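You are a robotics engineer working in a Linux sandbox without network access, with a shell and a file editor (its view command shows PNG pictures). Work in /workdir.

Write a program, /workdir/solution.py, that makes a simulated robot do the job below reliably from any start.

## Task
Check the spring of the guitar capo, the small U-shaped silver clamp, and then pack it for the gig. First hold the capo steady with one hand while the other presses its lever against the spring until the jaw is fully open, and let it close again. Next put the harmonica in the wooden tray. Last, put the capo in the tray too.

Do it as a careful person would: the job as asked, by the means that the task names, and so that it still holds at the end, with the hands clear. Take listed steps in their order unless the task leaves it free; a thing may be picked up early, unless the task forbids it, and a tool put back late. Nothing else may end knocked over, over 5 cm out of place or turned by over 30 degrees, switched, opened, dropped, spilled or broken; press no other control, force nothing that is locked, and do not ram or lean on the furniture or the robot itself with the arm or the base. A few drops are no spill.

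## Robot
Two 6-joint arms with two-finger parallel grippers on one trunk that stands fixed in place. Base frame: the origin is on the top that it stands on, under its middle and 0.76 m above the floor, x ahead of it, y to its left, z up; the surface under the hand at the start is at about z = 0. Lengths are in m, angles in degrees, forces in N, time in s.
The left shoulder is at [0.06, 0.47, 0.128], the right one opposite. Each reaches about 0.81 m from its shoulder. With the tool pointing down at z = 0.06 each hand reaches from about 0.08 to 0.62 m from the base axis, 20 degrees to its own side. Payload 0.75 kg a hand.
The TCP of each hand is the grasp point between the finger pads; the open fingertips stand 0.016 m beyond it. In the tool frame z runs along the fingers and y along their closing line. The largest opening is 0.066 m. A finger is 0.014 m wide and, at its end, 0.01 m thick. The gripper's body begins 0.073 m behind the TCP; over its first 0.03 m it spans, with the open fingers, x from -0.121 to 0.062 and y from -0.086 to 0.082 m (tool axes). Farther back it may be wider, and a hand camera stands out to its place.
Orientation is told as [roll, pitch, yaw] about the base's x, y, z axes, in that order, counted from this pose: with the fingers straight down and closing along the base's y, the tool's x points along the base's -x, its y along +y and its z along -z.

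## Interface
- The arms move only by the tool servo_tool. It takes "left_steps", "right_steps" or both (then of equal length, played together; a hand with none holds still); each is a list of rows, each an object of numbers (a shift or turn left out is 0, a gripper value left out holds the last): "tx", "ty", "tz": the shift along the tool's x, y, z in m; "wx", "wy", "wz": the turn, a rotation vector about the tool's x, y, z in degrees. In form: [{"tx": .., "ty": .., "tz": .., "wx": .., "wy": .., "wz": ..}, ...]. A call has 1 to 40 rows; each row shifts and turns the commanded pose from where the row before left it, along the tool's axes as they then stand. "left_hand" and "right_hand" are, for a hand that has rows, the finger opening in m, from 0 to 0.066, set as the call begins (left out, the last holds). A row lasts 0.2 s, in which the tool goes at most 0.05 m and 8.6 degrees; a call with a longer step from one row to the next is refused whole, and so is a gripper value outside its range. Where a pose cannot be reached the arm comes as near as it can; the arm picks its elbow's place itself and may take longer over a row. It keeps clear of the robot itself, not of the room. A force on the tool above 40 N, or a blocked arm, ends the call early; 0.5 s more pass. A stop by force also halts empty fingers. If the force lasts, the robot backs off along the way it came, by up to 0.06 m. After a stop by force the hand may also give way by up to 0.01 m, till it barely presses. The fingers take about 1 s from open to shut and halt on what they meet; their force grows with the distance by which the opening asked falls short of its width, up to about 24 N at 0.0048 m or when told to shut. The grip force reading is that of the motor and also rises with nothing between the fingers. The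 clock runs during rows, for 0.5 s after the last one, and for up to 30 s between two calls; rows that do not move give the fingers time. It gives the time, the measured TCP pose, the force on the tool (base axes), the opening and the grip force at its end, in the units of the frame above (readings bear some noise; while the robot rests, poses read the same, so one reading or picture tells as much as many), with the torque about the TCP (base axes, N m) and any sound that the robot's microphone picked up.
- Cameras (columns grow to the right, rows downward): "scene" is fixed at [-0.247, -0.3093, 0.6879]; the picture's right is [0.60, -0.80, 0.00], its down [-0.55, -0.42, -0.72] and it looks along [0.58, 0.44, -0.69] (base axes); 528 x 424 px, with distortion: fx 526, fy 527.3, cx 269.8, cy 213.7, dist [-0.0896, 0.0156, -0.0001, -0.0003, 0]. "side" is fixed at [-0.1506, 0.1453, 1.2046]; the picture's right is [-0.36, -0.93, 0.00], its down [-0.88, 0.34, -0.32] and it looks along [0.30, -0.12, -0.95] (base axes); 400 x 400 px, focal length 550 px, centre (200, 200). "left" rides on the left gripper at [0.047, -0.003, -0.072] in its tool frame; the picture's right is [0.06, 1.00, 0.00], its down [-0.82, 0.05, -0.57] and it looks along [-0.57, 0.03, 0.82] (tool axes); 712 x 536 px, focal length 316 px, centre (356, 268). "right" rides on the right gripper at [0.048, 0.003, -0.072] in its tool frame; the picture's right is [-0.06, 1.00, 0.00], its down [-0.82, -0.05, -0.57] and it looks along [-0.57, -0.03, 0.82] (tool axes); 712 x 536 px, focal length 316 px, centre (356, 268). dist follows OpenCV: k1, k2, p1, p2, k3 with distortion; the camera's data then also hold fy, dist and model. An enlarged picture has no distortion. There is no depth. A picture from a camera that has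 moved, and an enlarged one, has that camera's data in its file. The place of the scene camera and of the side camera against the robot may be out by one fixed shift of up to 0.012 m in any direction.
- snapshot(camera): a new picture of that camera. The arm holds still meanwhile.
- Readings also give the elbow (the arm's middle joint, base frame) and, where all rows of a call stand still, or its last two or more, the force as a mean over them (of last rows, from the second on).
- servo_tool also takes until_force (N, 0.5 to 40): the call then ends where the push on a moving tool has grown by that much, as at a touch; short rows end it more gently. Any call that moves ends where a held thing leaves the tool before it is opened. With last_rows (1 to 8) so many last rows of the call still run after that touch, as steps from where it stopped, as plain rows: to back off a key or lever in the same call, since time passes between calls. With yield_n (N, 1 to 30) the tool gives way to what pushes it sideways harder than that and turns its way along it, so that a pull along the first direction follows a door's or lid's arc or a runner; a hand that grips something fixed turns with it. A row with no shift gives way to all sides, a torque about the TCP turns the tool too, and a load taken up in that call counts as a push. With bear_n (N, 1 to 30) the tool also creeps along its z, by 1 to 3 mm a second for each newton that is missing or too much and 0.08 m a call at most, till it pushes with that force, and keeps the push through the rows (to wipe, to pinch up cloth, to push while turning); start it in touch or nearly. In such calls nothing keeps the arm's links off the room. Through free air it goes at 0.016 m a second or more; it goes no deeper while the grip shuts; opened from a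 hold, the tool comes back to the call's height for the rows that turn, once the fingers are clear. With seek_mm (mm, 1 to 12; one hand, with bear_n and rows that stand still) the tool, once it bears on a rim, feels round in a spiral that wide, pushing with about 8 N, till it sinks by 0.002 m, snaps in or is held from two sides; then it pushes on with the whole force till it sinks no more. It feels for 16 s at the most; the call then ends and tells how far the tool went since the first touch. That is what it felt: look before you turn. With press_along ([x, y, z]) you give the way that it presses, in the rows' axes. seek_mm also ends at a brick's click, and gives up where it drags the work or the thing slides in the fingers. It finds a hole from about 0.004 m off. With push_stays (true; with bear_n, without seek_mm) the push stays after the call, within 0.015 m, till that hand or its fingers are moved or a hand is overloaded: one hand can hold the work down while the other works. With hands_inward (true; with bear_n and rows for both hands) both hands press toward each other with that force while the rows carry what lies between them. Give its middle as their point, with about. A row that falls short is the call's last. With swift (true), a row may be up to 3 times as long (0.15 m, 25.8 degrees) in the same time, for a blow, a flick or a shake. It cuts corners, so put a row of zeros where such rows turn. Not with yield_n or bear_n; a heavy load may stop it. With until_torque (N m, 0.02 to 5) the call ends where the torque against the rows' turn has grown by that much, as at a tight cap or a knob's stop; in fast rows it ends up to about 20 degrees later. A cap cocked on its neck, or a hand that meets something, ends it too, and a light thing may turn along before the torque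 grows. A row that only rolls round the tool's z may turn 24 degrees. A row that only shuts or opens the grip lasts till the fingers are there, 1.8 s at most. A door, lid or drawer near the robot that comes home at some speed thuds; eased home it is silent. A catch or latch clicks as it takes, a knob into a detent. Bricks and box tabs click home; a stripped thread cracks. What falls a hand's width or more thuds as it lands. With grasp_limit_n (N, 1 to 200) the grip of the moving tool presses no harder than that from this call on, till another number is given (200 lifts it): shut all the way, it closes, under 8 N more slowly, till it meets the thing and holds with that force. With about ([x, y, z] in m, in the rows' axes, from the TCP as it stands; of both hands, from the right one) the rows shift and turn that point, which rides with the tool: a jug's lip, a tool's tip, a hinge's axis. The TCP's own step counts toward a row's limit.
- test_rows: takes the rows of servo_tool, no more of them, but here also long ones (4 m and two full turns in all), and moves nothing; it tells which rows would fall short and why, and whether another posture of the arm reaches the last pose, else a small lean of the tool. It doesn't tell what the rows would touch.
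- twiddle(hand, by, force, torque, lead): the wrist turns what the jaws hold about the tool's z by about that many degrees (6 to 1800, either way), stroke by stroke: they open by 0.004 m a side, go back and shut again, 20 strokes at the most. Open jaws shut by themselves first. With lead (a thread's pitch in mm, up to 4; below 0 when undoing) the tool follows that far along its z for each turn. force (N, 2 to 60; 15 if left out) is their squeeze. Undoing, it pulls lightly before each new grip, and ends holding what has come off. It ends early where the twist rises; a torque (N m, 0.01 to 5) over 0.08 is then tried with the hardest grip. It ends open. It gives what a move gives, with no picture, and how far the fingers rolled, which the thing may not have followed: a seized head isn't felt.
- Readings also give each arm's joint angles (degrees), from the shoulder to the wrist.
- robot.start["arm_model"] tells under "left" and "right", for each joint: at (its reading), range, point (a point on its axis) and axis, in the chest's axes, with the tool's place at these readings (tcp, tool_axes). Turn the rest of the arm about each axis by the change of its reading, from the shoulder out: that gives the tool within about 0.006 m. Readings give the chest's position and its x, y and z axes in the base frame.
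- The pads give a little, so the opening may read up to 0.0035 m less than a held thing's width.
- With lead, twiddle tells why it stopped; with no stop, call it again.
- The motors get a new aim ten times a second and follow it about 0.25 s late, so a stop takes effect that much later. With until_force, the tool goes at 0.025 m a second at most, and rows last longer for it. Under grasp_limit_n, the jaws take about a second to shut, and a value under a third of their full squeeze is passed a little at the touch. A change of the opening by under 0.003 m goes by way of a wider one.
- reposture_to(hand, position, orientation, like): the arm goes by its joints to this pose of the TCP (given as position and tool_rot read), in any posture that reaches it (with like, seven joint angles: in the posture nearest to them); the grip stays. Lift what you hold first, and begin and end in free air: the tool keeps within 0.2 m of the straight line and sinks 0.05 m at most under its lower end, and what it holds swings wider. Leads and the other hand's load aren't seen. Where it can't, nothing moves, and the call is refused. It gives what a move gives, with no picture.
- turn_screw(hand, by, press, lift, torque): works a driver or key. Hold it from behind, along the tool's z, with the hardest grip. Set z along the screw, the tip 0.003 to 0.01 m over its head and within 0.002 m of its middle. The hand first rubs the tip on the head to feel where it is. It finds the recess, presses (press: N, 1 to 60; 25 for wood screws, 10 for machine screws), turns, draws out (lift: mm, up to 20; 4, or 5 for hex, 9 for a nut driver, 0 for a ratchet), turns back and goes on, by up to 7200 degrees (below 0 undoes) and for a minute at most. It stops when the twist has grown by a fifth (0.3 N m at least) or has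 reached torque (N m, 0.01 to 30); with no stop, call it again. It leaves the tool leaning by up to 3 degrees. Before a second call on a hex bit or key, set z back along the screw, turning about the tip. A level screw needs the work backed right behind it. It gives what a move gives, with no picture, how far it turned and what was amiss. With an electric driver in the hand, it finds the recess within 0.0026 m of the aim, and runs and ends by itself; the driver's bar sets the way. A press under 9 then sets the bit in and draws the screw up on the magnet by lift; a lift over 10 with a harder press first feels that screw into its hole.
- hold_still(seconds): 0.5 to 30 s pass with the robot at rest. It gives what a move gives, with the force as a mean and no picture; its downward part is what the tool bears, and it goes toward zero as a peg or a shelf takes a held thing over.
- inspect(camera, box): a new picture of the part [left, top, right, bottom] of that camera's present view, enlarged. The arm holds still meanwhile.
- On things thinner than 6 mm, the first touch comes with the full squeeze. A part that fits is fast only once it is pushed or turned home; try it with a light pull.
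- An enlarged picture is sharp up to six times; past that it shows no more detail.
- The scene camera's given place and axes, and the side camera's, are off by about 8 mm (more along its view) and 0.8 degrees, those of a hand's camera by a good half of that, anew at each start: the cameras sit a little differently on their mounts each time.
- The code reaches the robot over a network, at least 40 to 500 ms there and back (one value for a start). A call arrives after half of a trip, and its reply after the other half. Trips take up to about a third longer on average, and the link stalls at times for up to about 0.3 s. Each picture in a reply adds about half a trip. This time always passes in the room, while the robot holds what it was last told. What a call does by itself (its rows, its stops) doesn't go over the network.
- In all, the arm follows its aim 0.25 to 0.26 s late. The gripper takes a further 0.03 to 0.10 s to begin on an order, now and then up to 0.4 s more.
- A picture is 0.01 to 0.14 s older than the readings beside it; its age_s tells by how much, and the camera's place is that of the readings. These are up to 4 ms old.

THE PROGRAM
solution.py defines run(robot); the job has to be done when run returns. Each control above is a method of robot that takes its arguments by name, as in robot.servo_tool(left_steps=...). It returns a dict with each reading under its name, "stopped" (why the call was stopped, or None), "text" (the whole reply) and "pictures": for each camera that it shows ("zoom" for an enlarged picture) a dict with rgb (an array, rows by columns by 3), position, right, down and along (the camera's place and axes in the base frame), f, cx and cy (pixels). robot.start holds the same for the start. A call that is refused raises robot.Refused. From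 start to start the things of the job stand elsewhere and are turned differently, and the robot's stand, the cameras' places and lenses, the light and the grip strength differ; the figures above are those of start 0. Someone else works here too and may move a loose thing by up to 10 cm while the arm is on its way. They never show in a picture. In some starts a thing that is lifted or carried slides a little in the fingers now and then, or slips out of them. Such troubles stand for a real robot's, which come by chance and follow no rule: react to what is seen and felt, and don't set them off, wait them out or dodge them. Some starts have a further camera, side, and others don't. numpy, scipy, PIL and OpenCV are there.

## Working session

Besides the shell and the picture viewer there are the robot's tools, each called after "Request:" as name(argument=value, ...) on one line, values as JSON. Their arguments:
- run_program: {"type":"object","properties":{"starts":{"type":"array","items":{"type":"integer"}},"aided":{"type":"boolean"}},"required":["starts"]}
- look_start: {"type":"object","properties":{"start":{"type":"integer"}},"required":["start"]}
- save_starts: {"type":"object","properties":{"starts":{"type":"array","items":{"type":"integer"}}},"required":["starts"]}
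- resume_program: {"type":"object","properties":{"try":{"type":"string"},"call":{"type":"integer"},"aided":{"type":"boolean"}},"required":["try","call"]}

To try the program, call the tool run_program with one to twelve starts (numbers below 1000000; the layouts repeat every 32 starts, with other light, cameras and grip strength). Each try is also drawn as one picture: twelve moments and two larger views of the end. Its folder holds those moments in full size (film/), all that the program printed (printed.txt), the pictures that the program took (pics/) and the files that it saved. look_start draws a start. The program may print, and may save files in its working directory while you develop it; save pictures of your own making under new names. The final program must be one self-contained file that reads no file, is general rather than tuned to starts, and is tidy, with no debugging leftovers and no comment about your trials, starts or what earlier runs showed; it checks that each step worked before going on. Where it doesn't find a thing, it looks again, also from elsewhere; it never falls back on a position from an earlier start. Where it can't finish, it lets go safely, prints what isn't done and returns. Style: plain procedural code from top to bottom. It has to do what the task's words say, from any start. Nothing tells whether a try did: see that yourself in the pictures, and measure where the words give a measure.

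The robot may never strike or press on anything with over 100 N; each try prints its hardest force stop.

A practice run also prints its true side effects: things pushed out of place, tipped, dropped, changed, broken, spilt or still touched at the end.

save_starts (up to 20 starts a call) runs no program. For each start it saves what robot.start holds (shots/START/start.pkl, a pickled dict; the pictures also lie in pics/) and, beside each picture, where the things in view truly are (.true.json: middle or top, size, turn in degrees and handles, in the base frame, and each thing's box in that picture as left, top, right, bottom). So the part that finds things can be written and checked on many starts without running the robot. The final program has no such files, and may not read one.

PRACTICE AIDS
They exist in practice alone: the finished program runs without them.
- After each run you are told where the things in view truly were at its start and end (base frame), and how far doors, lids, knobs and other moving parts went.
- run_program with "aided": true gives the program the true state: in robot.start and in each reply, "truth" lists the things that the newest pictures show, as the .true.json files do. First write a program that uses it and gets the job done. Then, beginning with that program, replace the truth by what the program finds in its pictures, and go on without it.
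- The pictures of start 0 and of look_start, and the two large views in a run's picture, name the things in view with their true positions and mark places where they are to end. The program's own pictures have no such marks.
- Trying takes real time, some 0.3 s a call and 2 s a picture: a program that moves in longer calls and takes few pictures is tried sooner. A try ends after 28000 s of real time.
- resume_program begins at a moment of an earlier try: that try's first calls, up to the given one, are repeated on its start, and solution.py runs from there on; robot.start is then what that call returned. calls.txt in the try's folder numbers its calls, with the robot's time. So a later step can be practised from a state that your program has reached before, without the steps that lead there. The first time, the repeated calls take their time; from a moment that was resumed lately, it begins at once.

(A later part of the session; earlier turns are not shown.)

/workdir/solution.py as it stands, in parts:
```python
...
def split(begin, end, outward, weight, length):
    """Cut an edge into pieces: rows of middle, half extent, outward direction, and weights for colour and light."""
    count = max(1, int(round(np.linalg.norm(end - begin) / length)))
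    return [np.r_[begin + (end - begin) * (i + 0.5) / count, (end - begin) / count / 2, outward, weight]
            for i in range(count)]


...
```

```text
truly, at the start (base frame, m): guitar capo middle [0.385, -0.229, 0.006], turned -138.0 degrees; capo jaw middle [0.376, -0.218, 0.006], turned to -0.0 degrees (shut 0.0, open 25.0); harmonica middle [0.197, 0.268, 0.011], turned -81.0 degrees; wooden tray top [0.22, -0.02, 0.006], turned 0.0 degrees; patch lead middle [0.308, -0.275, 0.011]; aa battery middle [0.35, -0.05, 0.007], turned 0.0 degrees; patch lead plug middle [0.249, -0.231, 0.018], turned -90.0 degrees; drive tone knob middle [0.216, -0.232, 0.043], turned to 135.0 degrees (shut 0.0, open 270.0); drive gain knob middle [0.216, -0.198, 0.043], turned to 135.0 degrees (shut 0.0, open 270.0); wooden tray middle [0.22, -0.02, 0.023], turned 0.0 degrees; patch lead plug middle [0.249, -0.319, 0.018], turned -90.0 degrees; echo time knob middle [0.216, -0.318, 0.043], turned to 135.0 degrees (shut 0.0, open 270.0); echo mix knob middle [0.216, -0.352, 0.043], turned to 135.0 degrees (shut 0.0, open 270.0); drive pedal middle [0.18, -0.215, 0.018], turned -90.0 degrees; drive pedal footswitch middle [0.144, -0.215, 0.046], slid to -0.0 (shut 0.0, open 0.002); echo pedal middle [0.18, -0.335, 0.018], turned -90.0 degrees
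truly, at the end (base frame, m): guitar capo middle [0.271, -0.028, 0.012], turned 134.0 degrees; capo jaw middle [0.282, -0.018, 0.012], turned to -0.0 degrees (shut 0.0, open 25.0); harmonica middle [0.186, -0.028, 0.017], turned 40.0 degrees; wooden tray top [0.22, -0.02, 0.006], turned 0.0 degrees; patch lead middle [0.308, -0.275, 0.011]; patch lead plug middle [0.249, -0.231, 0.018], turned -90.0 degrees; drive tone knob middle [0.216, -0.232, 0.043], turned to 135.0 degrees (shut 0.0, open 270.0); drive gain knob middle [0.216, -0.198, 0.043], turned to 135.0 degrees (shut 0.0, open 270.0); patch lead plug middle [0.249, -0.319, 0.018], turned -90.0 degrees; echo time knob middle [0.216, -0.318, 0.043], turned to 135.0 degrees (shut 0.0, open 270.0); pick tin middle [0.32, 0.47, 0.012], turned 0.0 degrees; echo mix knob middle [0.216, -0.352, 0.043], turned to 135.0 degrees (shut 0.0, open 270.0); drive pedal middle [0.18, -0.215, 0.018], turned -90.0 degrees; aa battery middle [0.35, -0.05, 0.007], turned 0.0 degrees; drive pedal footswitch middle [0.144, -0.215, 0.046], slid to -0.0 (shut 0.0, open 0.002); echo pedal middle [0.18, -0.335, 0.018], turned -90.0 degrees
truly, parts that move: capo jaw turns from 0 (shut) to 25 (open) degrees: -0 at the start, -0 to 25 on the way, -0 at the end; drive tone knob turns from 0 (shut) to 270 (open) degrees: 135 at the start, 135 to 135 on the way, 135 at the end; drive gain knob turns from 0 (shut) to 270 (open) degrees: 135 at the start, 135 to 135 on the way, 135 at the end; echo time knob turns from 0 (shut) to 270 (open) degrees: 135 at the start, 135 to 135 on the way, 135 at the end; echo mix knob turns from 0 (shut) to 270 (open) degrees: 135 at the start, 135 to 135 on the way, 135 at the end; drive pedal footswitch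 slides from 0 (shut) to 2 (open) mm: -0 at the start, -0 to -0 on the way, -0 at the end; power strip switch turns from -12 (shut) to 12 (open) degrees: 12 at the start, 12 to 12 on the way, 12 at the end; echo pedal footswitch slides from 0 (shut) to 2 (open) mm: -0 at the start, -0 to -0 on the way, -0 at the end
All done.

start 12308: the program ran to its end; ended at 266 s after 127 calls; force stops 0; side effects: none; picture: runs/051_start12308/film.png
truly, at the start (base frame, m): guitar capo middle [0.388, -0.054, 0.006], turned 63.0 degrees; capo jaw middle [0.4, -0.061, 0.006], turned to -0.0 degrees (shut 0.0, open 25.0); harmonica middle [0.288, 0.238, 0.011], turned -130.0 degrees; wooden tray top [0.17, 0.03, 0.006], turned 0.0 degrees; drive gain knob middle [0.166, -0.148, 0.043], turned to 135.0 degrees (shut 0.0, open 270.0); aa battery middle [0.3, 0.0, 0.007], turned 0.0 degrees; patch lead middle [0.258, -0.225, 0.011]; patch lead plug middle [0.199, -0.181, 0.018], turned -90.0 degrees; drive tone knob middle [0.166, -0.182, 0.043], turned to 135.0 degrees (shut 0.0, open 270.0); power strip switch middle [0.502, 0.365, 0.04], turned to 12.0 degrees (shut -12.0, open 12.0); patch lead plug middle [0.199, -0.269, 0.018], turned -90.0 degrees; echo time knob middle [0.166, -0.268, 0.043], turned to 135.0 degrees (shut 0.0, open 270.0); drive pedal middle [0.13, -0.165, 0.018], turned -90.0 degrees; drive pedal footswitch middle [0.094, -0.165, 0.046], slid to -0.0 (shut 0.0, open 0.002); wooden tray middle [0.17, 0.03, 0.023], turned 0.0 degrees; echo mix knob middle [0.166, -0.302, 0.043], turned to 135.0 degrees (shut 0.0, open 270.0)
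truly, at the end (base frame, m): guitar capo middle [0.221, 0.024, 0.012], turned 129.0 degrees; capo jaw middle [0.232, 0.032, 0.012], turned to -0.0 degrees (shut 0.0, open 25.0); harmonica middle [0.139, 0.029, 0.017], turned 41.0 degrees; wooden tray top [0.17, 0.03, 0.006], turned 0.0 degrees; patch lead middle [0.258, -0.225, 0.011]; patch lead plug middle [0.199, -0.269, 0.018], turned -90.0 degrees; patch lead plug middle [0.199, -0.181, 0.018], turned -90.0 degrees; power strip switch middle [0.502, 0.365, 0.04], turned to 12.0 degrees (shut -12.0, open 12.0); echo time knob middle [0.166, -0.268, 0.043], turned to 135.0 degrees (shut 0.0, open 270.0); drive tone knob middle [0.166, -0.182, 0.043], turned to 135.0 degrees (shut 0.0, open 270.0); echo mix knob middle [0.166, -0.302, 0.043], turned to 135.0 degrees (shut 0.0, open 270.0); drive gain knob middle [0.166, -0.148, 0.043], turned to 135.0 degrees (shut 0.0, open 270.0); echo pedal middle [0.13, -0.285, 0.018], turned -90.0 degrees; aa battery middle [0.3, 0.0, 0.007], turned 0.0 degrees; drive pedal middle [0.13, -0.165, 0.018], turned -90.0 degrees; echo pedal footswitch middle [0.094, -0.285, 0.046], slid to -0.0 (shut 0.0, open 0.002)
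truly, parts that move: capo jaw turns from 0 (shut) to 25 (open) degrees: -0 at the start, -0 to 25 on the way, -0 at the end; drive gain knob turns from 0 (shut) to 270 (open) degrees: 135 at the start, 135 to 135 on the way, 135 at the end; drive tone knob turns from 0 (shut) to 270 (open) degrees: 135 at the start, 135 to 135 on the way, 135 at the end; power strip switch turns from -12 (shut) to 12 (open) degrees: 12 at the start, 12 to 12 on the way, 12 at the end; echo time knob turns from 0 (shut) to 270 (open) degrees: 135 at the start, 135 to 135 on the way, 135 at the end; drive pedal footswitch slides from 0 (shut) to 2 (open) mm: -0 at the start, -0 to -0 on the way, -0 at the end; echo mix knob turns from 0 (shut) to 270 (open) degrees: 135 at the start, 135 to 135 on the way, 135 at the end; echo pedal footswitch slides from 0 (shut) to 2 (open) mm: -0 at the start, -0 to -0 on the way, -0 at the end
All done.
```

```bash
cd /workdir; md5sum solution.py final_051.py; wc -l solution.py; ls -d runs/051_* ; for d in runs/051_start*; do echo "== $d"; cat $d/printed.txt; wc -l $d/calls.txt; done
```

```text
111f939ab0ae0b370394b3ff28475570  solution.py
111f939ab0ae0b370394b3ff28475570  final_051.py
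1133 solution.py
runs/051_start1001
runs/051_start10261
runs/051_start11288
runs/051_start12308
runs/051_start2022
runs/051_start3074
runs/051_start4107
runs/051_start5146
runs/051_start6160
runs/051_start7178
runs/051_start8223
runs/051_start9229
== runs/051_start1001
All done.
122 runs/051_start1001/calls.txt
== runs/051_start10261
All done.
173 runs/051_start10261/calls.txt
== runs/051_start11288
All done.
123 runs/051_start11288/calls.txt
== runs/051_start12308
All done.
127 runs/051_start12308/calls.txt
== runs/051_start2022
All done.
117 runs/051_start2022/calls.txt
== runs/051_start3074
All done.
139 runs/051_start3074/calls.txt
== runs/051_start4107
All done.
136 runs/051_start4107/calls.txt
== runs/051_start5146
All done.
137 runs/051_start5146/calls.txt
== runs/051_start6160
All done.
135 runs/051_start6160/calls.txt
== runs/051_start7178
All done.
128 runs/051_start7178/calls.txt
== runs/051_start8223
All done.
118 runs/051_start8223/calls.txt
== runs/051_start9229
All done.
158 runs/051_start9229/calls.txt
```

```bash
cd /workdir; head -c 3000 runs/051_start10261/calls.txt; echo; ls runs/051_start10261; grep -il "left the tool\|slip\|thud" runs/051_start*/*.txt
```

```text
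1 2.4 s servo_tool
2 7.6 s servo_tool
3 7.7 s snapshot
4 13.2 s servo_tool
5 15.4 s servo_tool
6 15.5 s snapshot
7 20.4 s servo_tool
8 20.4 s snapshot
9 26.8 s servo_tool
10 26.9 s snapshot
11 29.8 s servo_tool
12 29.9 s snapshot
13 33.1 s servo_tool
14 34.5 s servo_tool
15 34.6 s snapshot
16 37.4 s servo_tool
17 38.8 s servo_tool
18 40.9 s servo_tool
19 42.9 s servo_tool
20 43.0 s snapshot
21 43.5 s snapshot
22 45.7 s servo_tool
23 51.6 s servo_tool
24 52.7 s servo_tool
25 52.8 s snapshot
26 58.4 s servo_tool
27 64.7 s servo_tool
28 64.7 s snapshot
29 71.2 s servo_tool
30 73.0 s servo_tool
31 73.0 s snapshot
32 75.2 s servo_tool
33 76.5 s servo_tool
34 77.9 s servo_tool
35 78.0 s snapshot
36 78.2 s snapshot
37 80.2 s servo_tool
38 81.6 s servo_tool
39 83.0 s servo_tool
40 84.4 s servo_tool
41 85.8 s servo_tool
42 87.2 s servo_tool
43 88.5 s servo_tool
44 89.9 s servo_tool
45 91.7 s servo_tool
46 93.3 s servo_tool
47 94.7 s servo_tool
48 96.1 s servo_tool
49 97.5 s servo_tool
50 98.9 s servo_tool
51 100.3 s servo_tool
52 101.7 s servo_tool
53 103.5 s servo_tool
54 105.0 s servo_tool
55 106.4 s servo_tool
56 107.8 s servo_tool
57 109.2 s servo_tool
58 110.6 s servo_tool
59 112.0 s servo_tool
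60 113.4 s servo_tool
61 115.2 s servo_tool
62 116.8 s servo_tool
63 118.2 s servo_tool
64 119.6 s servo_tool
65 121.0 s servo_tool
66 122.3 s servo_tool
67 123.8 s servo_tool
68 126.2 s servo_tool
69 126.3 s snapshot
70 132.3 s servo_tool
71 132.3 s snapshot
72 134.2 s servo_tool
73 135.4 s servo_tool
74 135.5 s snapshot
75 137.3 s servo_tool
76 143.6 s servo_tool
77 143.6 s snapshot
78 149.9 s servo_tool
79 151.7 s servo_tool
80 151.7 s snapshot
81 153.9 s servo_tool
82 153.9 s snapshot
83 154.1 s snapshot
84 156.2 s servo_tool
85 157.6 s servo_tool
86 159.0 s servo_tool
87 160.3 s servo_tool
88 161.7 s servo_tool
89 163.1 s servo_tool
90 164.5 s servo_tool
91 166.3 s servo_tool
92 167.9 s servo_tool
93 169.3 s servo_tool
94 170.7 s servo_tool
95 172.1 s servo_tool
96 173.5 s servo_tool
97 174.9 s servo_tool
98 176.3 s servo_tool
99 177.7 s servo_tool
100 179.1 s servo_tool
101 180.4 s servo_tool
102 182.0 s servo_tool
103 183.6 s servo_tool
104 185.2 s servo_tool
105 186.8 s servo_tool
106 188.3 s servo_tool
107 188.4 s snapshot
108 190.3 s servo_tool
109 191.9 s servo_tool
110 193.5 s servo_tool
111 195.8 s servo_tool
112 197.9 s servo_tool
113 200.1 s servo_tool
114 202.3 s servo_tool
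115 204.9 s servo_tool
116 207.3 s servo_tool
117 207.4 s snapshot
118 213.3 s servo_tool
119 219.2 s servo_tool
120 222.0 s servo_tool
121 222.1 s snapshot
122 227.6 s servo_tool
123 227.7 s snapshot
124 236.5 s servo_tool
125 237.9 s servo_tool
126 238.0 s snapshot
127 240.0 s servo_tool
128 241.4 s servo_tool
129 241.4 s snapshot
130 243.7 s servo_tool
131 243.8 s snapshot
132 245.7 s servo_tool
133 247.1 s servo_tool
134 249.4 s servo_tool
135 251.5 s servo_tool
136 251.5 s snapshot
137 253.7 s servo_tool
138 262.4 s servo_tool
139 263.8 s servo_tool
140 263.8 s snapshot
calls.txt
film
film.png
pics
printed.txt
solution.py
```

View /workdir/runs/051_start10261/film.png

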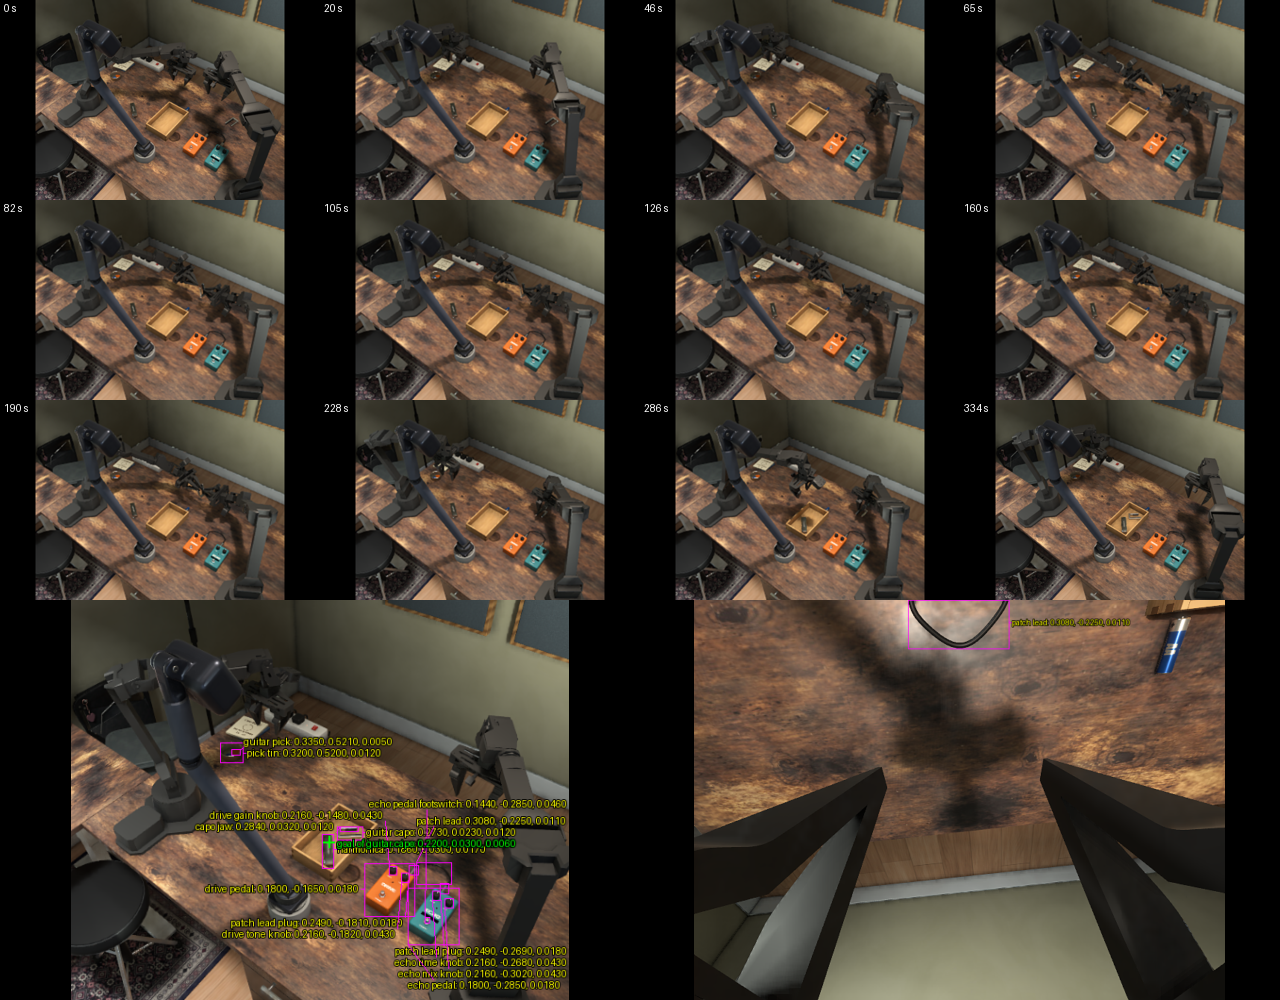

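```bash
cd /workdir; for d in runs/051_start*; do echo "== $d"; awk '{printf "%s", ($4=="snapshot")?"P":(($4=="servo_tool")?"s":"["$4"]")} END{print " t=" $2}' $d/calls.txt; done; ls runs/051_start9229/pics | head -100
```

```text
== runs/051_start1001
ssPssPsPsPsPsssPPsssPssPssPsPPsssssssssssssssPssPsssssssPsssPsPsPsPsssPsPsPsPsssPsssPPsPPsssssssPsssPPssPPssPPsssssssssPss t=271.5
== runs/051_start10261
ssPssPsPsPsPssPssssPPsssPssPssPsssPPssssssssssssssssssssssssssssssssPsPssPssPssPsPPsssssssssssssssssssssssPsssssssssPsssPsPssPssPsPssssPsssPPsPPssssssPsssPPssPPsPPsssssssPss t=333.5
== runs/051_start11288
ssPssPsPsPsssPssssPPsssPssPssPssPPsssssssssssssssssssssssssPsssssssPsssPsPsPsPsPsssPssssPPsPPssPPsssssssPsssPPsPPsssssssPss t=306.0
== runs/051_start12308
ssPssPsPsPsPsssPPsssPssPssPsPPsssssssssssssssssssssssssssssssssssPsssssssPsssPsPsPsPsPssssPssssPPsPPssssssPsssPPsPPsPPssssssPss t=265.7
== runs/051_start2022
ssPssPPsPsPssPsssPPsssPssPssPsPPssssssssssssssssPsssssssssPsssPsPsPssPsPsssPsssPPssPPssssssPsssPPsPPsPPsssssssssssPss t=274.1
== runs/051_start3074
ssPssPsPsPsPsPsssPPsssPssPssPsPPsssssssssssssssssssssssssssssssssssssssssPsssssssPsssPsPsPsPsPssssPsssPPsPPsPPssssssPsssPPsPPsPPssssssssPss t=300.7
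== runs/051_start4107
ssPssPsPsPsPPssPsPsssPssssPPsssPssPssPsPPsssssssssssssssssssssssssssssssssssPsssssssPsssPsPsPsPsPsssPsssPPsPPssssssPsssPPsPPsPPssssssPss t=291.9
== runs/051_start5146
ssPssPssPsPsssssPssssPPssssPssPssPsPPssssssssssssssssssssssssssssssssssPsPsssssssPsssPsPsPsPsPssssPssssPPsPPssssssPsssPPsPPsPPssssssssPss t=281.5
== runs/051_start6160
ssPssPPsPsPssssPssssPPsssPssPssPsssPPsssssssssssssssssssssssssssssssssssPsssssssPsssPsPsPsPsPsssPsssPPsPPssssssPsssPPsPPssPPssssssssPss t=282.9
== runs/051_start7178
ssPssPsPsPsPsssPPsssPssPssPsPPsssssssssssssssssssssssssssssssssssPsssssssPsssPsPssPsPsPsssPssssPPsPPsPPssssssPsssPPsPPsssssssPss t=282.2
== runs/051_start8223
ssPssPsPsPsssPsPsPsPsssPPssssPssPssPsPPsssssssssssssssssPsssssssPsssPsPssPsPsPsssPsssPPssPPssssssPsssPPsPPsPPssssssPss t=257.4
== runs/051_start9229
ssPssPsPsPssPsssPPssssPssPsssPssPPssssssssssssssssssssssssssssssssssPsssssssPsssPsPsPsPsPsssPsssPsPsPsPsssssssPsPsPsPsssPsssPPsPPsssssssPssssPPsPPsPPssssssPss t=318.4
000_left.json
000_left.png
000_right.json
000_right.png
000_scene.json
000_scene.png
000_side.json
000_side.png
004_left.json
004_left.png
008_right.json
008_right.png
011_right.json
011_right.png
013_right.json
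013_right.png
017_right.json
017_right.png
022_right.json
022_right.png
023_right.json
023_right.png
030_right.json
030_right.png
035_left.json
035_left.png
040_left.json
040_left.png
044_left.json
044_left.png
045_right.json
045_right.png
088_right.json
088_right.png
098_right.json
098_right.png
104_left.json
104_left.png
106_left.json
106_left.png
109_left.json
109_left.png
111_left.json
111_left.png
113_left.json
113_left.png
118_left.json
118_left.png
122_left.json
122_left.png
125_left.json
125_left.png
127_left.json
127_left.png
129_left.json
129_left.png
138_left.json
138_left.png
141_left.json
141_left.png
143_left.json
143_left.png
145_left.json
145_left.png
149_left.json
149_left.png
154_left.json
154_left.png
155_left.json
155_left.png
157_left.json
157_left.png
158_left.json
158_left.png
168_left.json
168_left.png
174_right.json
174_right.png
175_right.json
175_right.png
177_right.json
177_right.png
178_right.json
178_right.png
180_right.json
180_right.png
181_right.json
181_right.png
189_right.json
189_right.png
```

```bash
cd /workdir; grep -n "^def " solution.py; sed -n '/^def run/,$p' solution.py
```

```text
17:def frame(place=(0, 0, 0), turn=(0, 0, 0)):
25:def tool_frame(place, turn):
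32:def twist(vector):
40:def untwist(pose):
44:def apply(pose, points):
48:def shifted(pose, shift):
52:def turned(pose, point, rotation):
57:def heading(pose):
61:def nearest_turn(pose, old):
66:def mirror(pose):
71:def upright(pose):
90:def set_up(robot):
106:def reading(hand, name):
110:def tool(hand):
114:def forward(hand, angles):
127:def inverse(hand, goal, angles):
140:def joints(hand):
144:def posture(hand, goal):
153:def send(hand, commands, opening=None):
170:def move(hand, goal, stride=0.025, opening=None):
195:def settle(hand, goal, within, stride=0.025, opening=None, tries=5):
209:def steady(hand):
214:def set_fingers(hand, opening):
219:def shut(hand):
229:def touch_down(hand, slide=None):
239:def within_reach(hand, goal):
257:def view_of(picture, correction=np.eye(4)):
266:def project(view, points):
271:def sample(image, pixels):
277:def split(begin, end, outward, weight, length):
284:def evidence(view, pose, pieces, tint, blur, reach):
305:def fit(view, edges, pose, spread, tint, blurs, bend=0.0):
352:def finger_corners(opening, side):
358:def finger_edges(opening):
367:def block(x, y, z, moves=False):
405:def jaw_frame(angle):
409:def block_edges(shape, eye, angle):
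439:def box_points(span, count):
443:def shape_points(shape):
447:def finger_points(opening):
454:def clearance(points, pose, spans):
466:def calibrate(hand, picture):
477:def hand_view(hand, picture):
490:def candidates(view, shape, face, centre, radius, count=4):
527:def wood(view):
536:def two_tone(view):
540:def refine(view, shape, pose, spread, scales, angle):
545:def best_fit(view, shape, guesses, spread, scales=(0.5, *FINE), angles=(0.0,)):
550:def look(hand):
554:def look_past(hand):
565:def level(view, pose):
575:def wooden(view, shape, pose):
581:def sight(view, shape, centre, radius, margin=0.0):
593:def follow(view, shape, expected):
608:def follow_tray(view, expected):
630:def against_tray(view, tray, pose):
648:def rise(hand, height):
655:def park(hand):
660:def look_down(hand, x, y, yaw, height):
668:def search(hand, name):
684:def room(points):
692:def by_tray(pose, margin):
697:def room_around(pose, points):
705:def choose_grip(hand, shape):
727:def above(hand, shape, grip, gap):
733:def close_in(hand, shape, grip, gap):
754:def come_down(hand, shape, grip):
767:def draw_clear(hand, shape, grip):
778:def holding(hand):
787:def measure_held(hand):
802:def pick_up(hand, name):
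826:def tool_for(hand, place, height):
836:def carry(hand, place, height, within=0.005):
841:def set_down(hand, place):
862:def jaw_angle():
871:def well_held():
881:def present_capo():
900:def face_capo(aim):
918:def enter_capo(inside, sides, give):
941:def press_lever():
966:def leave_capo(capo):
978:def check_spring():
1006:def hover_over_tray(hand, place, height):
1023:def capo_place():
1039:def harmonica_place():
1045:def put_in_tray(hand, choose_place):
1060:def seen_in_tray(hand, name):
1077:def pack(hand, name, choose_place):
1089:def pack_harmonica():
1099:def pack_capo():
1104:def let_go(hand):
1115:def run(robot):
def run(robot):
    set_up(robot)
    steps = [("check the capo's spring", check_spring), ("put the harmonica in the tray", pack_harmonica),
             ("put the capo in the tray", pack_capo)]
    try:
        for hand in ("left", "right"):
            calibrate(hand, robot.start["pictures"][hand])
        park("right")
        search("left", "tray")  # early, so that the fingers can keep off it
        while steps and steps[0][1]():
            steps.pop(0)
    except robot.Refused as refusal:
        print("A call was refused:", refusal)
    for hand in ("left", "right"):
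        try:
            let_go(hand)
        except robot.Refused as refusal:
            print("A call was refused:", refusal)
    print("Not done: " + "; ".join(name for name, _ in steps) if steps else "All done.")
```

```bash
cd /workdir; cat > /tmp/mont.py <<'E'
import sys,glob,os
from PIL import Image, ImageDraw
out=sys.argv[1]; fs=sys.argv[2:]
W,H=356,268; n=4
im=Image.new('RGB',(W*n,H*((len(fs)+n-1)//n)))
for i,f in enumerate(fs):
    p=Image.open(f).convert('RGB').resize((W,H)); ImageDraw.Draw(p).text((4,4),f.split('start')[-1],fill=(255,255,0)); im.paste(p,((i%n)*W,(i//n)*H))
im.save(out)
E
P=runs/051_start9229/pics; python3 /tmp/mont.py /tmp/m9229.png $P/1[0-6]*_left.png; sed -n 84,125p runs/051_start9229/calls.txt | tr '\n' ';'; sed -n '754,826p;978,1005p;1045,1103p' solution.py
```

```text
84 173.0 s servo_tool;85 173.1 s snapshot;86 175.2 s servo_tool;87 175.3 s snapshot;88 177.3 s servo_tool;89 177.4 s snapshot;90 179.3 s servo_tool;91 181.5 s servo_tool;92 183.5 s servo_tool;93 183.6 s snapshot;94 185.8 s servo_tool;95 186.8 s servo_tool;96 191.4 s servo_tool;97 191.5 s snapshot;98 198.1 s servo_tool;99 198.1 s snapshot;100 200.2 s servo_tool;101 200.3 s snapshot;102 202.4 s servo_tool;103 202.6 s snapshot;104 204.7 s servo_tool;105 206.1 s servo_tool;106 208.5 s servo_tool;107 210.6 s servo_tool;108 211.3 s servo_tool;109 213.4 s servo_tool;110 218.0 s servo_tool;111 218.1 s snapshot;112 224.9 s servo_tool;113 225.0 s snapshot;114 227.1 s servo_tool;115 227.2 s snapshot;116 229.5 s servo_tool;117 229.5 s snapshot;118 231.4 s servo_tool;119 233.9 s servo_tool;120 235.9 s servo_tool;121 236.0 s snapshot;122 238.4 s servo_tool;123 246.3 s servo_tool;124 247.7 s servo_tool;125 247.8 s snapshot;def come_down(hand, shape, grip):
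    """Lower the open fingers around a lying thing in stages; False if it has moved or something is in their way."""
    for gap in (0.08, 0.03, 0.005, 0.005):
        off = close_in(hand, shape, grip, gap)
        if off is None:
            return False
        if gap < 0.01 and off < 0.007:
            goal = within_reach(hand, upright(state[shape["name"]] @ grip))
            settle(hand, goal, 0.0015, stride=0.012, tries=2)
            return np.linalg.norm(tool(hand)[:3, 3] - goal[:3, 3]) < 0.009
    return False


def draw_clear(hand, shape, grip):
    """Press the shut fingertips on a thing and draw it to its freer side: off the tray's wall, or onto its face."""
    pose = state[shape["name"]]
    across, body = 0.035 * (pose @ grip)[:3, 1] * [1, 1, 0], apply(pose, shape_points(shape))
    way = max(across, -across, key=lambda shift: room_around(pose, body + shift))
    if all(close_in(hand, shape, grip, gap) is not None for gap in (0.08, 0.045)):
        shut(hand)
        if settle(hand, shifted(above(hand, shape, grip, 0.009), 0.07 * way), 0.002, stride=0.012):
            touch_down(hand, way)


def holding(hand):
    """Whether the fingers still have the thing; if it has slipped out, note where to look for it."""
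    arm = state[hand]
    if arm["thing"] and reading(hand, "opening") < 0.004:
        state[arm["thing"]["name"]] = tool(hand) @ arm["held"]
        arm["thing"] = None
    return arm["thing"] is not None


def measure_held(hand):
    """Measure in a picture how the thing sits in the fingers; False if it is gone or does not show clearly."""
    arm = state[hand]
    if not holding(hand):
        return False
    view, shape, fits = look(hand), dict(arm["thing"], tint=None), []
    for tilt in (0, -0.2, 0.2, -0.45, 0.45):
        pose, _, match, _ = best_fit(view, shape, [tool(hand) @ turned(arm["held"], TIP, [0, tilt, 0])],
                                     [0.005, 0.002, 0.003, 0.05, 0.08, 0.05, 1e-6])
        fits.append((match - 0.15 * abs(tilt), len(fits), pose))
    if max(fits)[0] > 0.7:
        arm["held"] = inv(tool(hand)) @ max(fits)[2]
    return max(fits)[0] > 0.7


def pick_up(hand, name):
    """Find a thing, grip it and lift it a little; nothing to do if the hand has it already."""
    for attempt in range(10):
        if holding(hand):
            break
        shape = search(hand, name)
        if shape is None or (attempt > 2 and by_tray(state[name], 0)):  # better left than shoved about in the tray
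            return False
        (grip, free), opening = choose_grip(hand, shape), shape["opening"]
        if shape is STANDING or (free < 0.001 * attempt and shape is not LEANING):
            draw_clear(hand, shape, grip)
            continue
        if not (come_down(hand, shape, grip) and 0.28 * opening < shut(hand) < 0.76 * opening):
            set_fingers(hand, opening)
            continue
        held = inv(tool(hand)) @ state[name]
        held = turned(held, TIP, np.cross(held[:3, 1], [0, np.sign(held[1, 1]), 0]))  # the pads square it up
        held = shifted(held, [0, -apply(held @ grip, TIP)[1], 0])
        state[hand].update(thing=HARMONICA if shape is LEANING else shape, held=held @ shape.get("tilted", np.eye(4)))
        move(hand, within_reach(hand, shifted(tool(hand), [0, 0, 0.03])), stride=0.012)
        measure_held(hand)
    return holding(hand)


def tool_for(hand, place, height):
def check_spring():
    """Hold the capo in the right hand and press its lever with the left, till its jaw is seen to open and close."""
    for attempt, shift in enumerate((0, 0.002, 0, 0.004, -0.002, 0.002) * 2):
        if not holding("right"):
            park("left")
        if not present_capo():
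            return False
        aim, opened = shifted(PRESS, [shift, 0, 0]), False
        capo = face_capo(aim)
        sides = np.roll(SIDES, -4 * attempt)[:4]
        if capo is not None and enter_capo(upright(capo @ aim), sides, 0.0022 + 0.0003 * attempt):
            opened = press_lever()
            if reading("left", "opening") < 0.004:
                leave_capo(capo)
        move("left", tool("left") @ frame([0, 0, -0.05]), stride=0.012)
        closed = (jaw_angle() or 0) < 8
        move("left", STAND_BY, stride=0.035)
        if opened and closed:
            return True
    return False


# ---------------------------------------------------------------- packing

HOVER = 0.06  # a thing this far above the tray's floor is just clear of its rim
HARMONICA_PLACE = frame([-0.032, 0.001, FLOOR], [0, 0, 41])  # in the tray's axes; leaves one end for the capo


def put_in_tray(hand, choose_place):
    """Set the held thing down at the chosen place in the tray's axes; False if it slips or stays held."""
    for _ in range(3):
        rise(hand, 0.13)
        if not holding(hand):
            break
        place = choose_place()
        if hover_over_tray(hand, place, TRAVEL) and hover_over_tray(hand, place, HOVER):
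            if carry(hand, state["tray"] @ place, HOVER, 0.003) and set_down(hand, state["tray"] @ place):
                return True
        if not holding(hand) or search(hand, "tray") is None:
            break
    return False


def seen_in_tray(hand, name):
    """The pose in the tray's axes at which a thing lies inside it; None if it is not seen there."""
    for shift, turn, height in ((0.0, 0, 0.21), (0.03, 25, 0.19), (0.02, -25, 0.25)):
        x, y = state["tray"][:2, 3]
        view = look_down(hand, x + shift, y, INWARD[hand] + turn, height)
        tray = sight(view, TRAY, (x, y), 0.13)
        for shape in FORMS[name][:2]:
            pose = None if tray is None else sight(view, shape, tray[:2, 3], 0.08)
            if pose is None:
                continue
            state["tray"], inside = level(view, tray), against_tray(view, tray, pose)
            if np.all(np.abs(apply(inside, shape_points(shape))[:, :2]) < [0.097, 0.062]):
                state[name] = state["tray"] @ inside
                return inside
    return None


def pack(hand, name, choose_place):
    """Put a thing in the tray and see that it lies there; if it slips on the way, pick it up and set it down anew."""
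    for _ in range(7):
        if not pick_up(hand, name):
            break
        if put_in_tray(hand, choose_place):
            pose = seen_in_tray(hand, name)
            if pose is not None:
                return pose
    return None if holding(hand) else seen_in_tray(hand, name)


def pack_harmonica():
    """Pack the harmonica with the left hand, while the right waits with the capo low over the table."""
    if not carry("right", BENCH, 0.03):
        park("right")
    if search("left", "tray") is None:
        return False
    state["packed"] = pack("left", "harmonica", harmonica_place)
    return state["packed"] is not None


def pack_capo():
    park("left")
    return pack("right", "capo", capo_place) is not None
```

View /tmp/m9229.png

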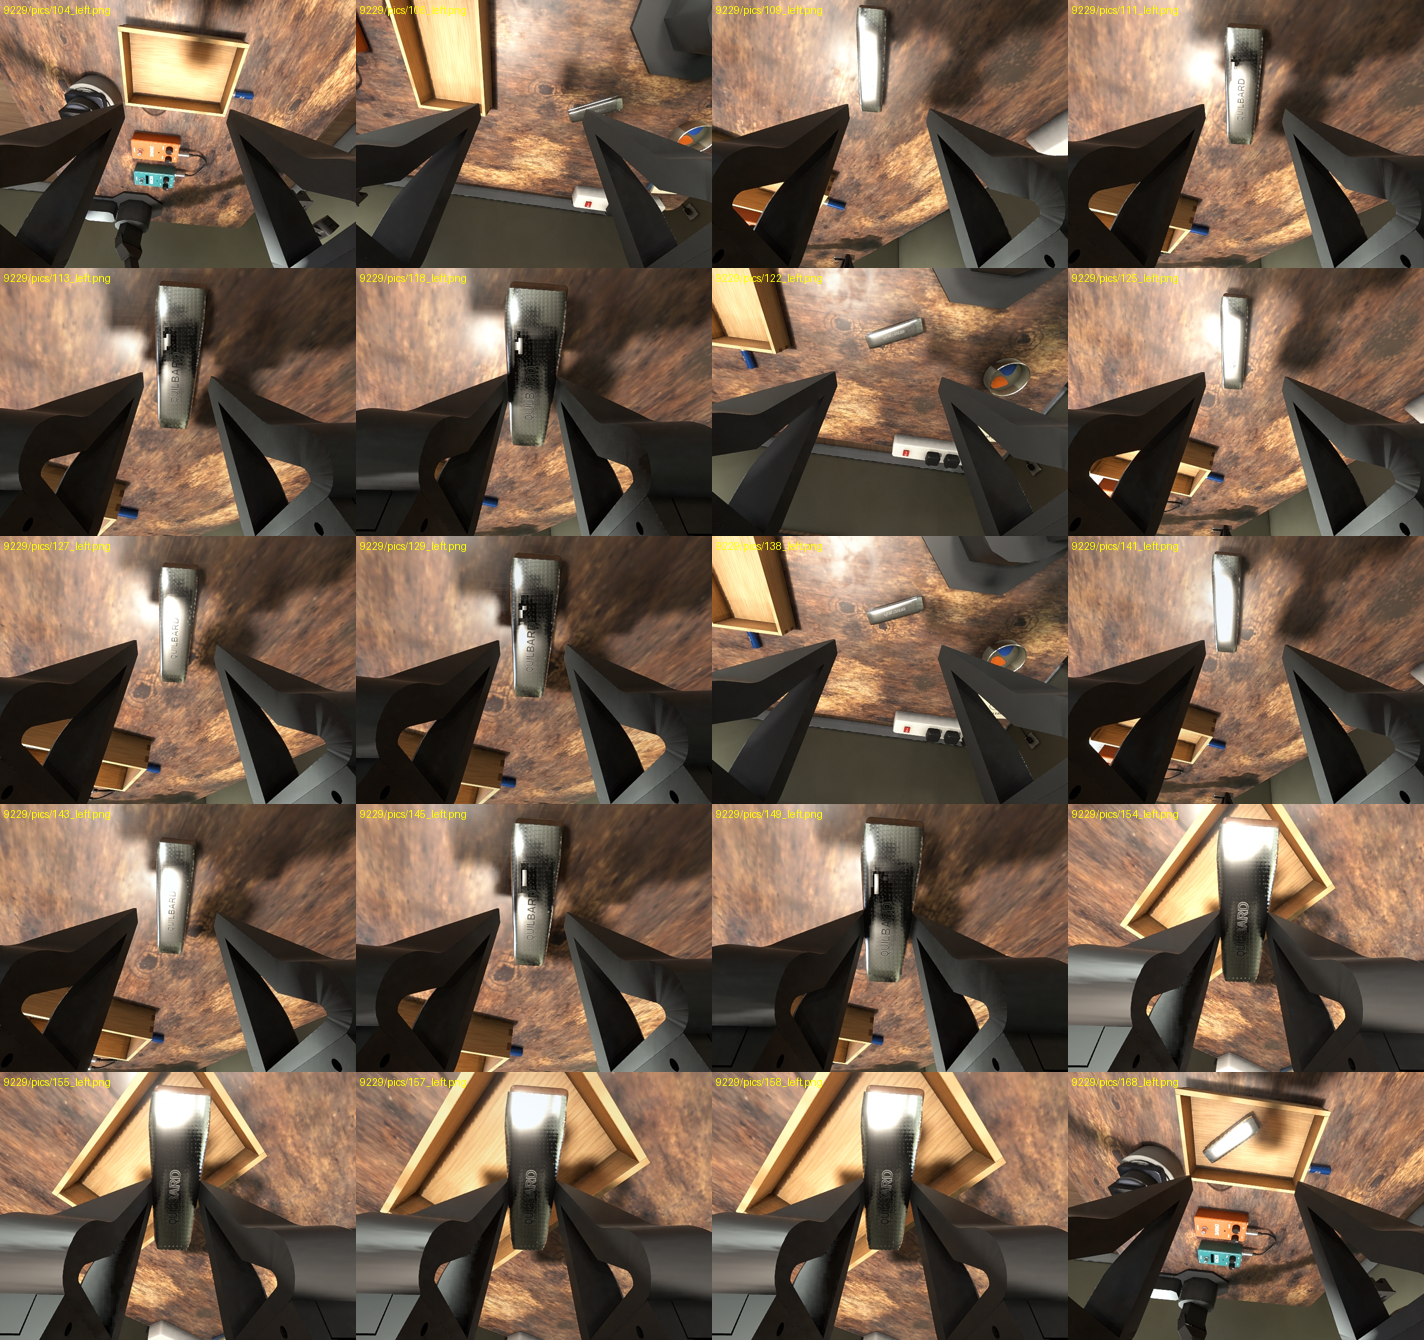

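```bash
cd /workdir; f(){ ls runs/051_start$1/pics/0[0-9][0-9]_right.png | grep -v 000_ | head -$2; }; python3 /tmp/mont.py /tmp/ma.png $(f 4107 12) $(f 8223 12); python3 /tmp/mont.py /tmp/mb.png $(f 5146 8) $(f 6160 8) $(f 11288 8); python3 /tmp/mont.py /tmp/mc.png $(ls runs/051_start10261/pics/*_right.png | grep -v 000_ | head -16) $(f 2022 8)
for d in runs/051_start*; do echo "== $d: short moves:" $(awk 'NR>1 && $4=="servo_tool" && ($2-p)<1.15 {printf "%d(%.1f) ", $1, $2-p} {p=$2}' $d/calls.txt); done
```

```text
== runs/051_start1001: short moves:
== runs/051_start10261: short moves: 24(1.1)
== runs/051_start11288: short moves:
== runs/051_start12308: short moves:
== runs/051_start2022: short moves:
== runs/051_start3074: short moves:
== runs/051_start4107: short moves:
== runs/051_start5146: short moves:
== runs/051_start6160: short moves:
== runs/051_start7178: short moves:
== runs/051_start8223: short moves:
== runs/051_start9229: short moves: 95(1.0) 108(0.7)
```

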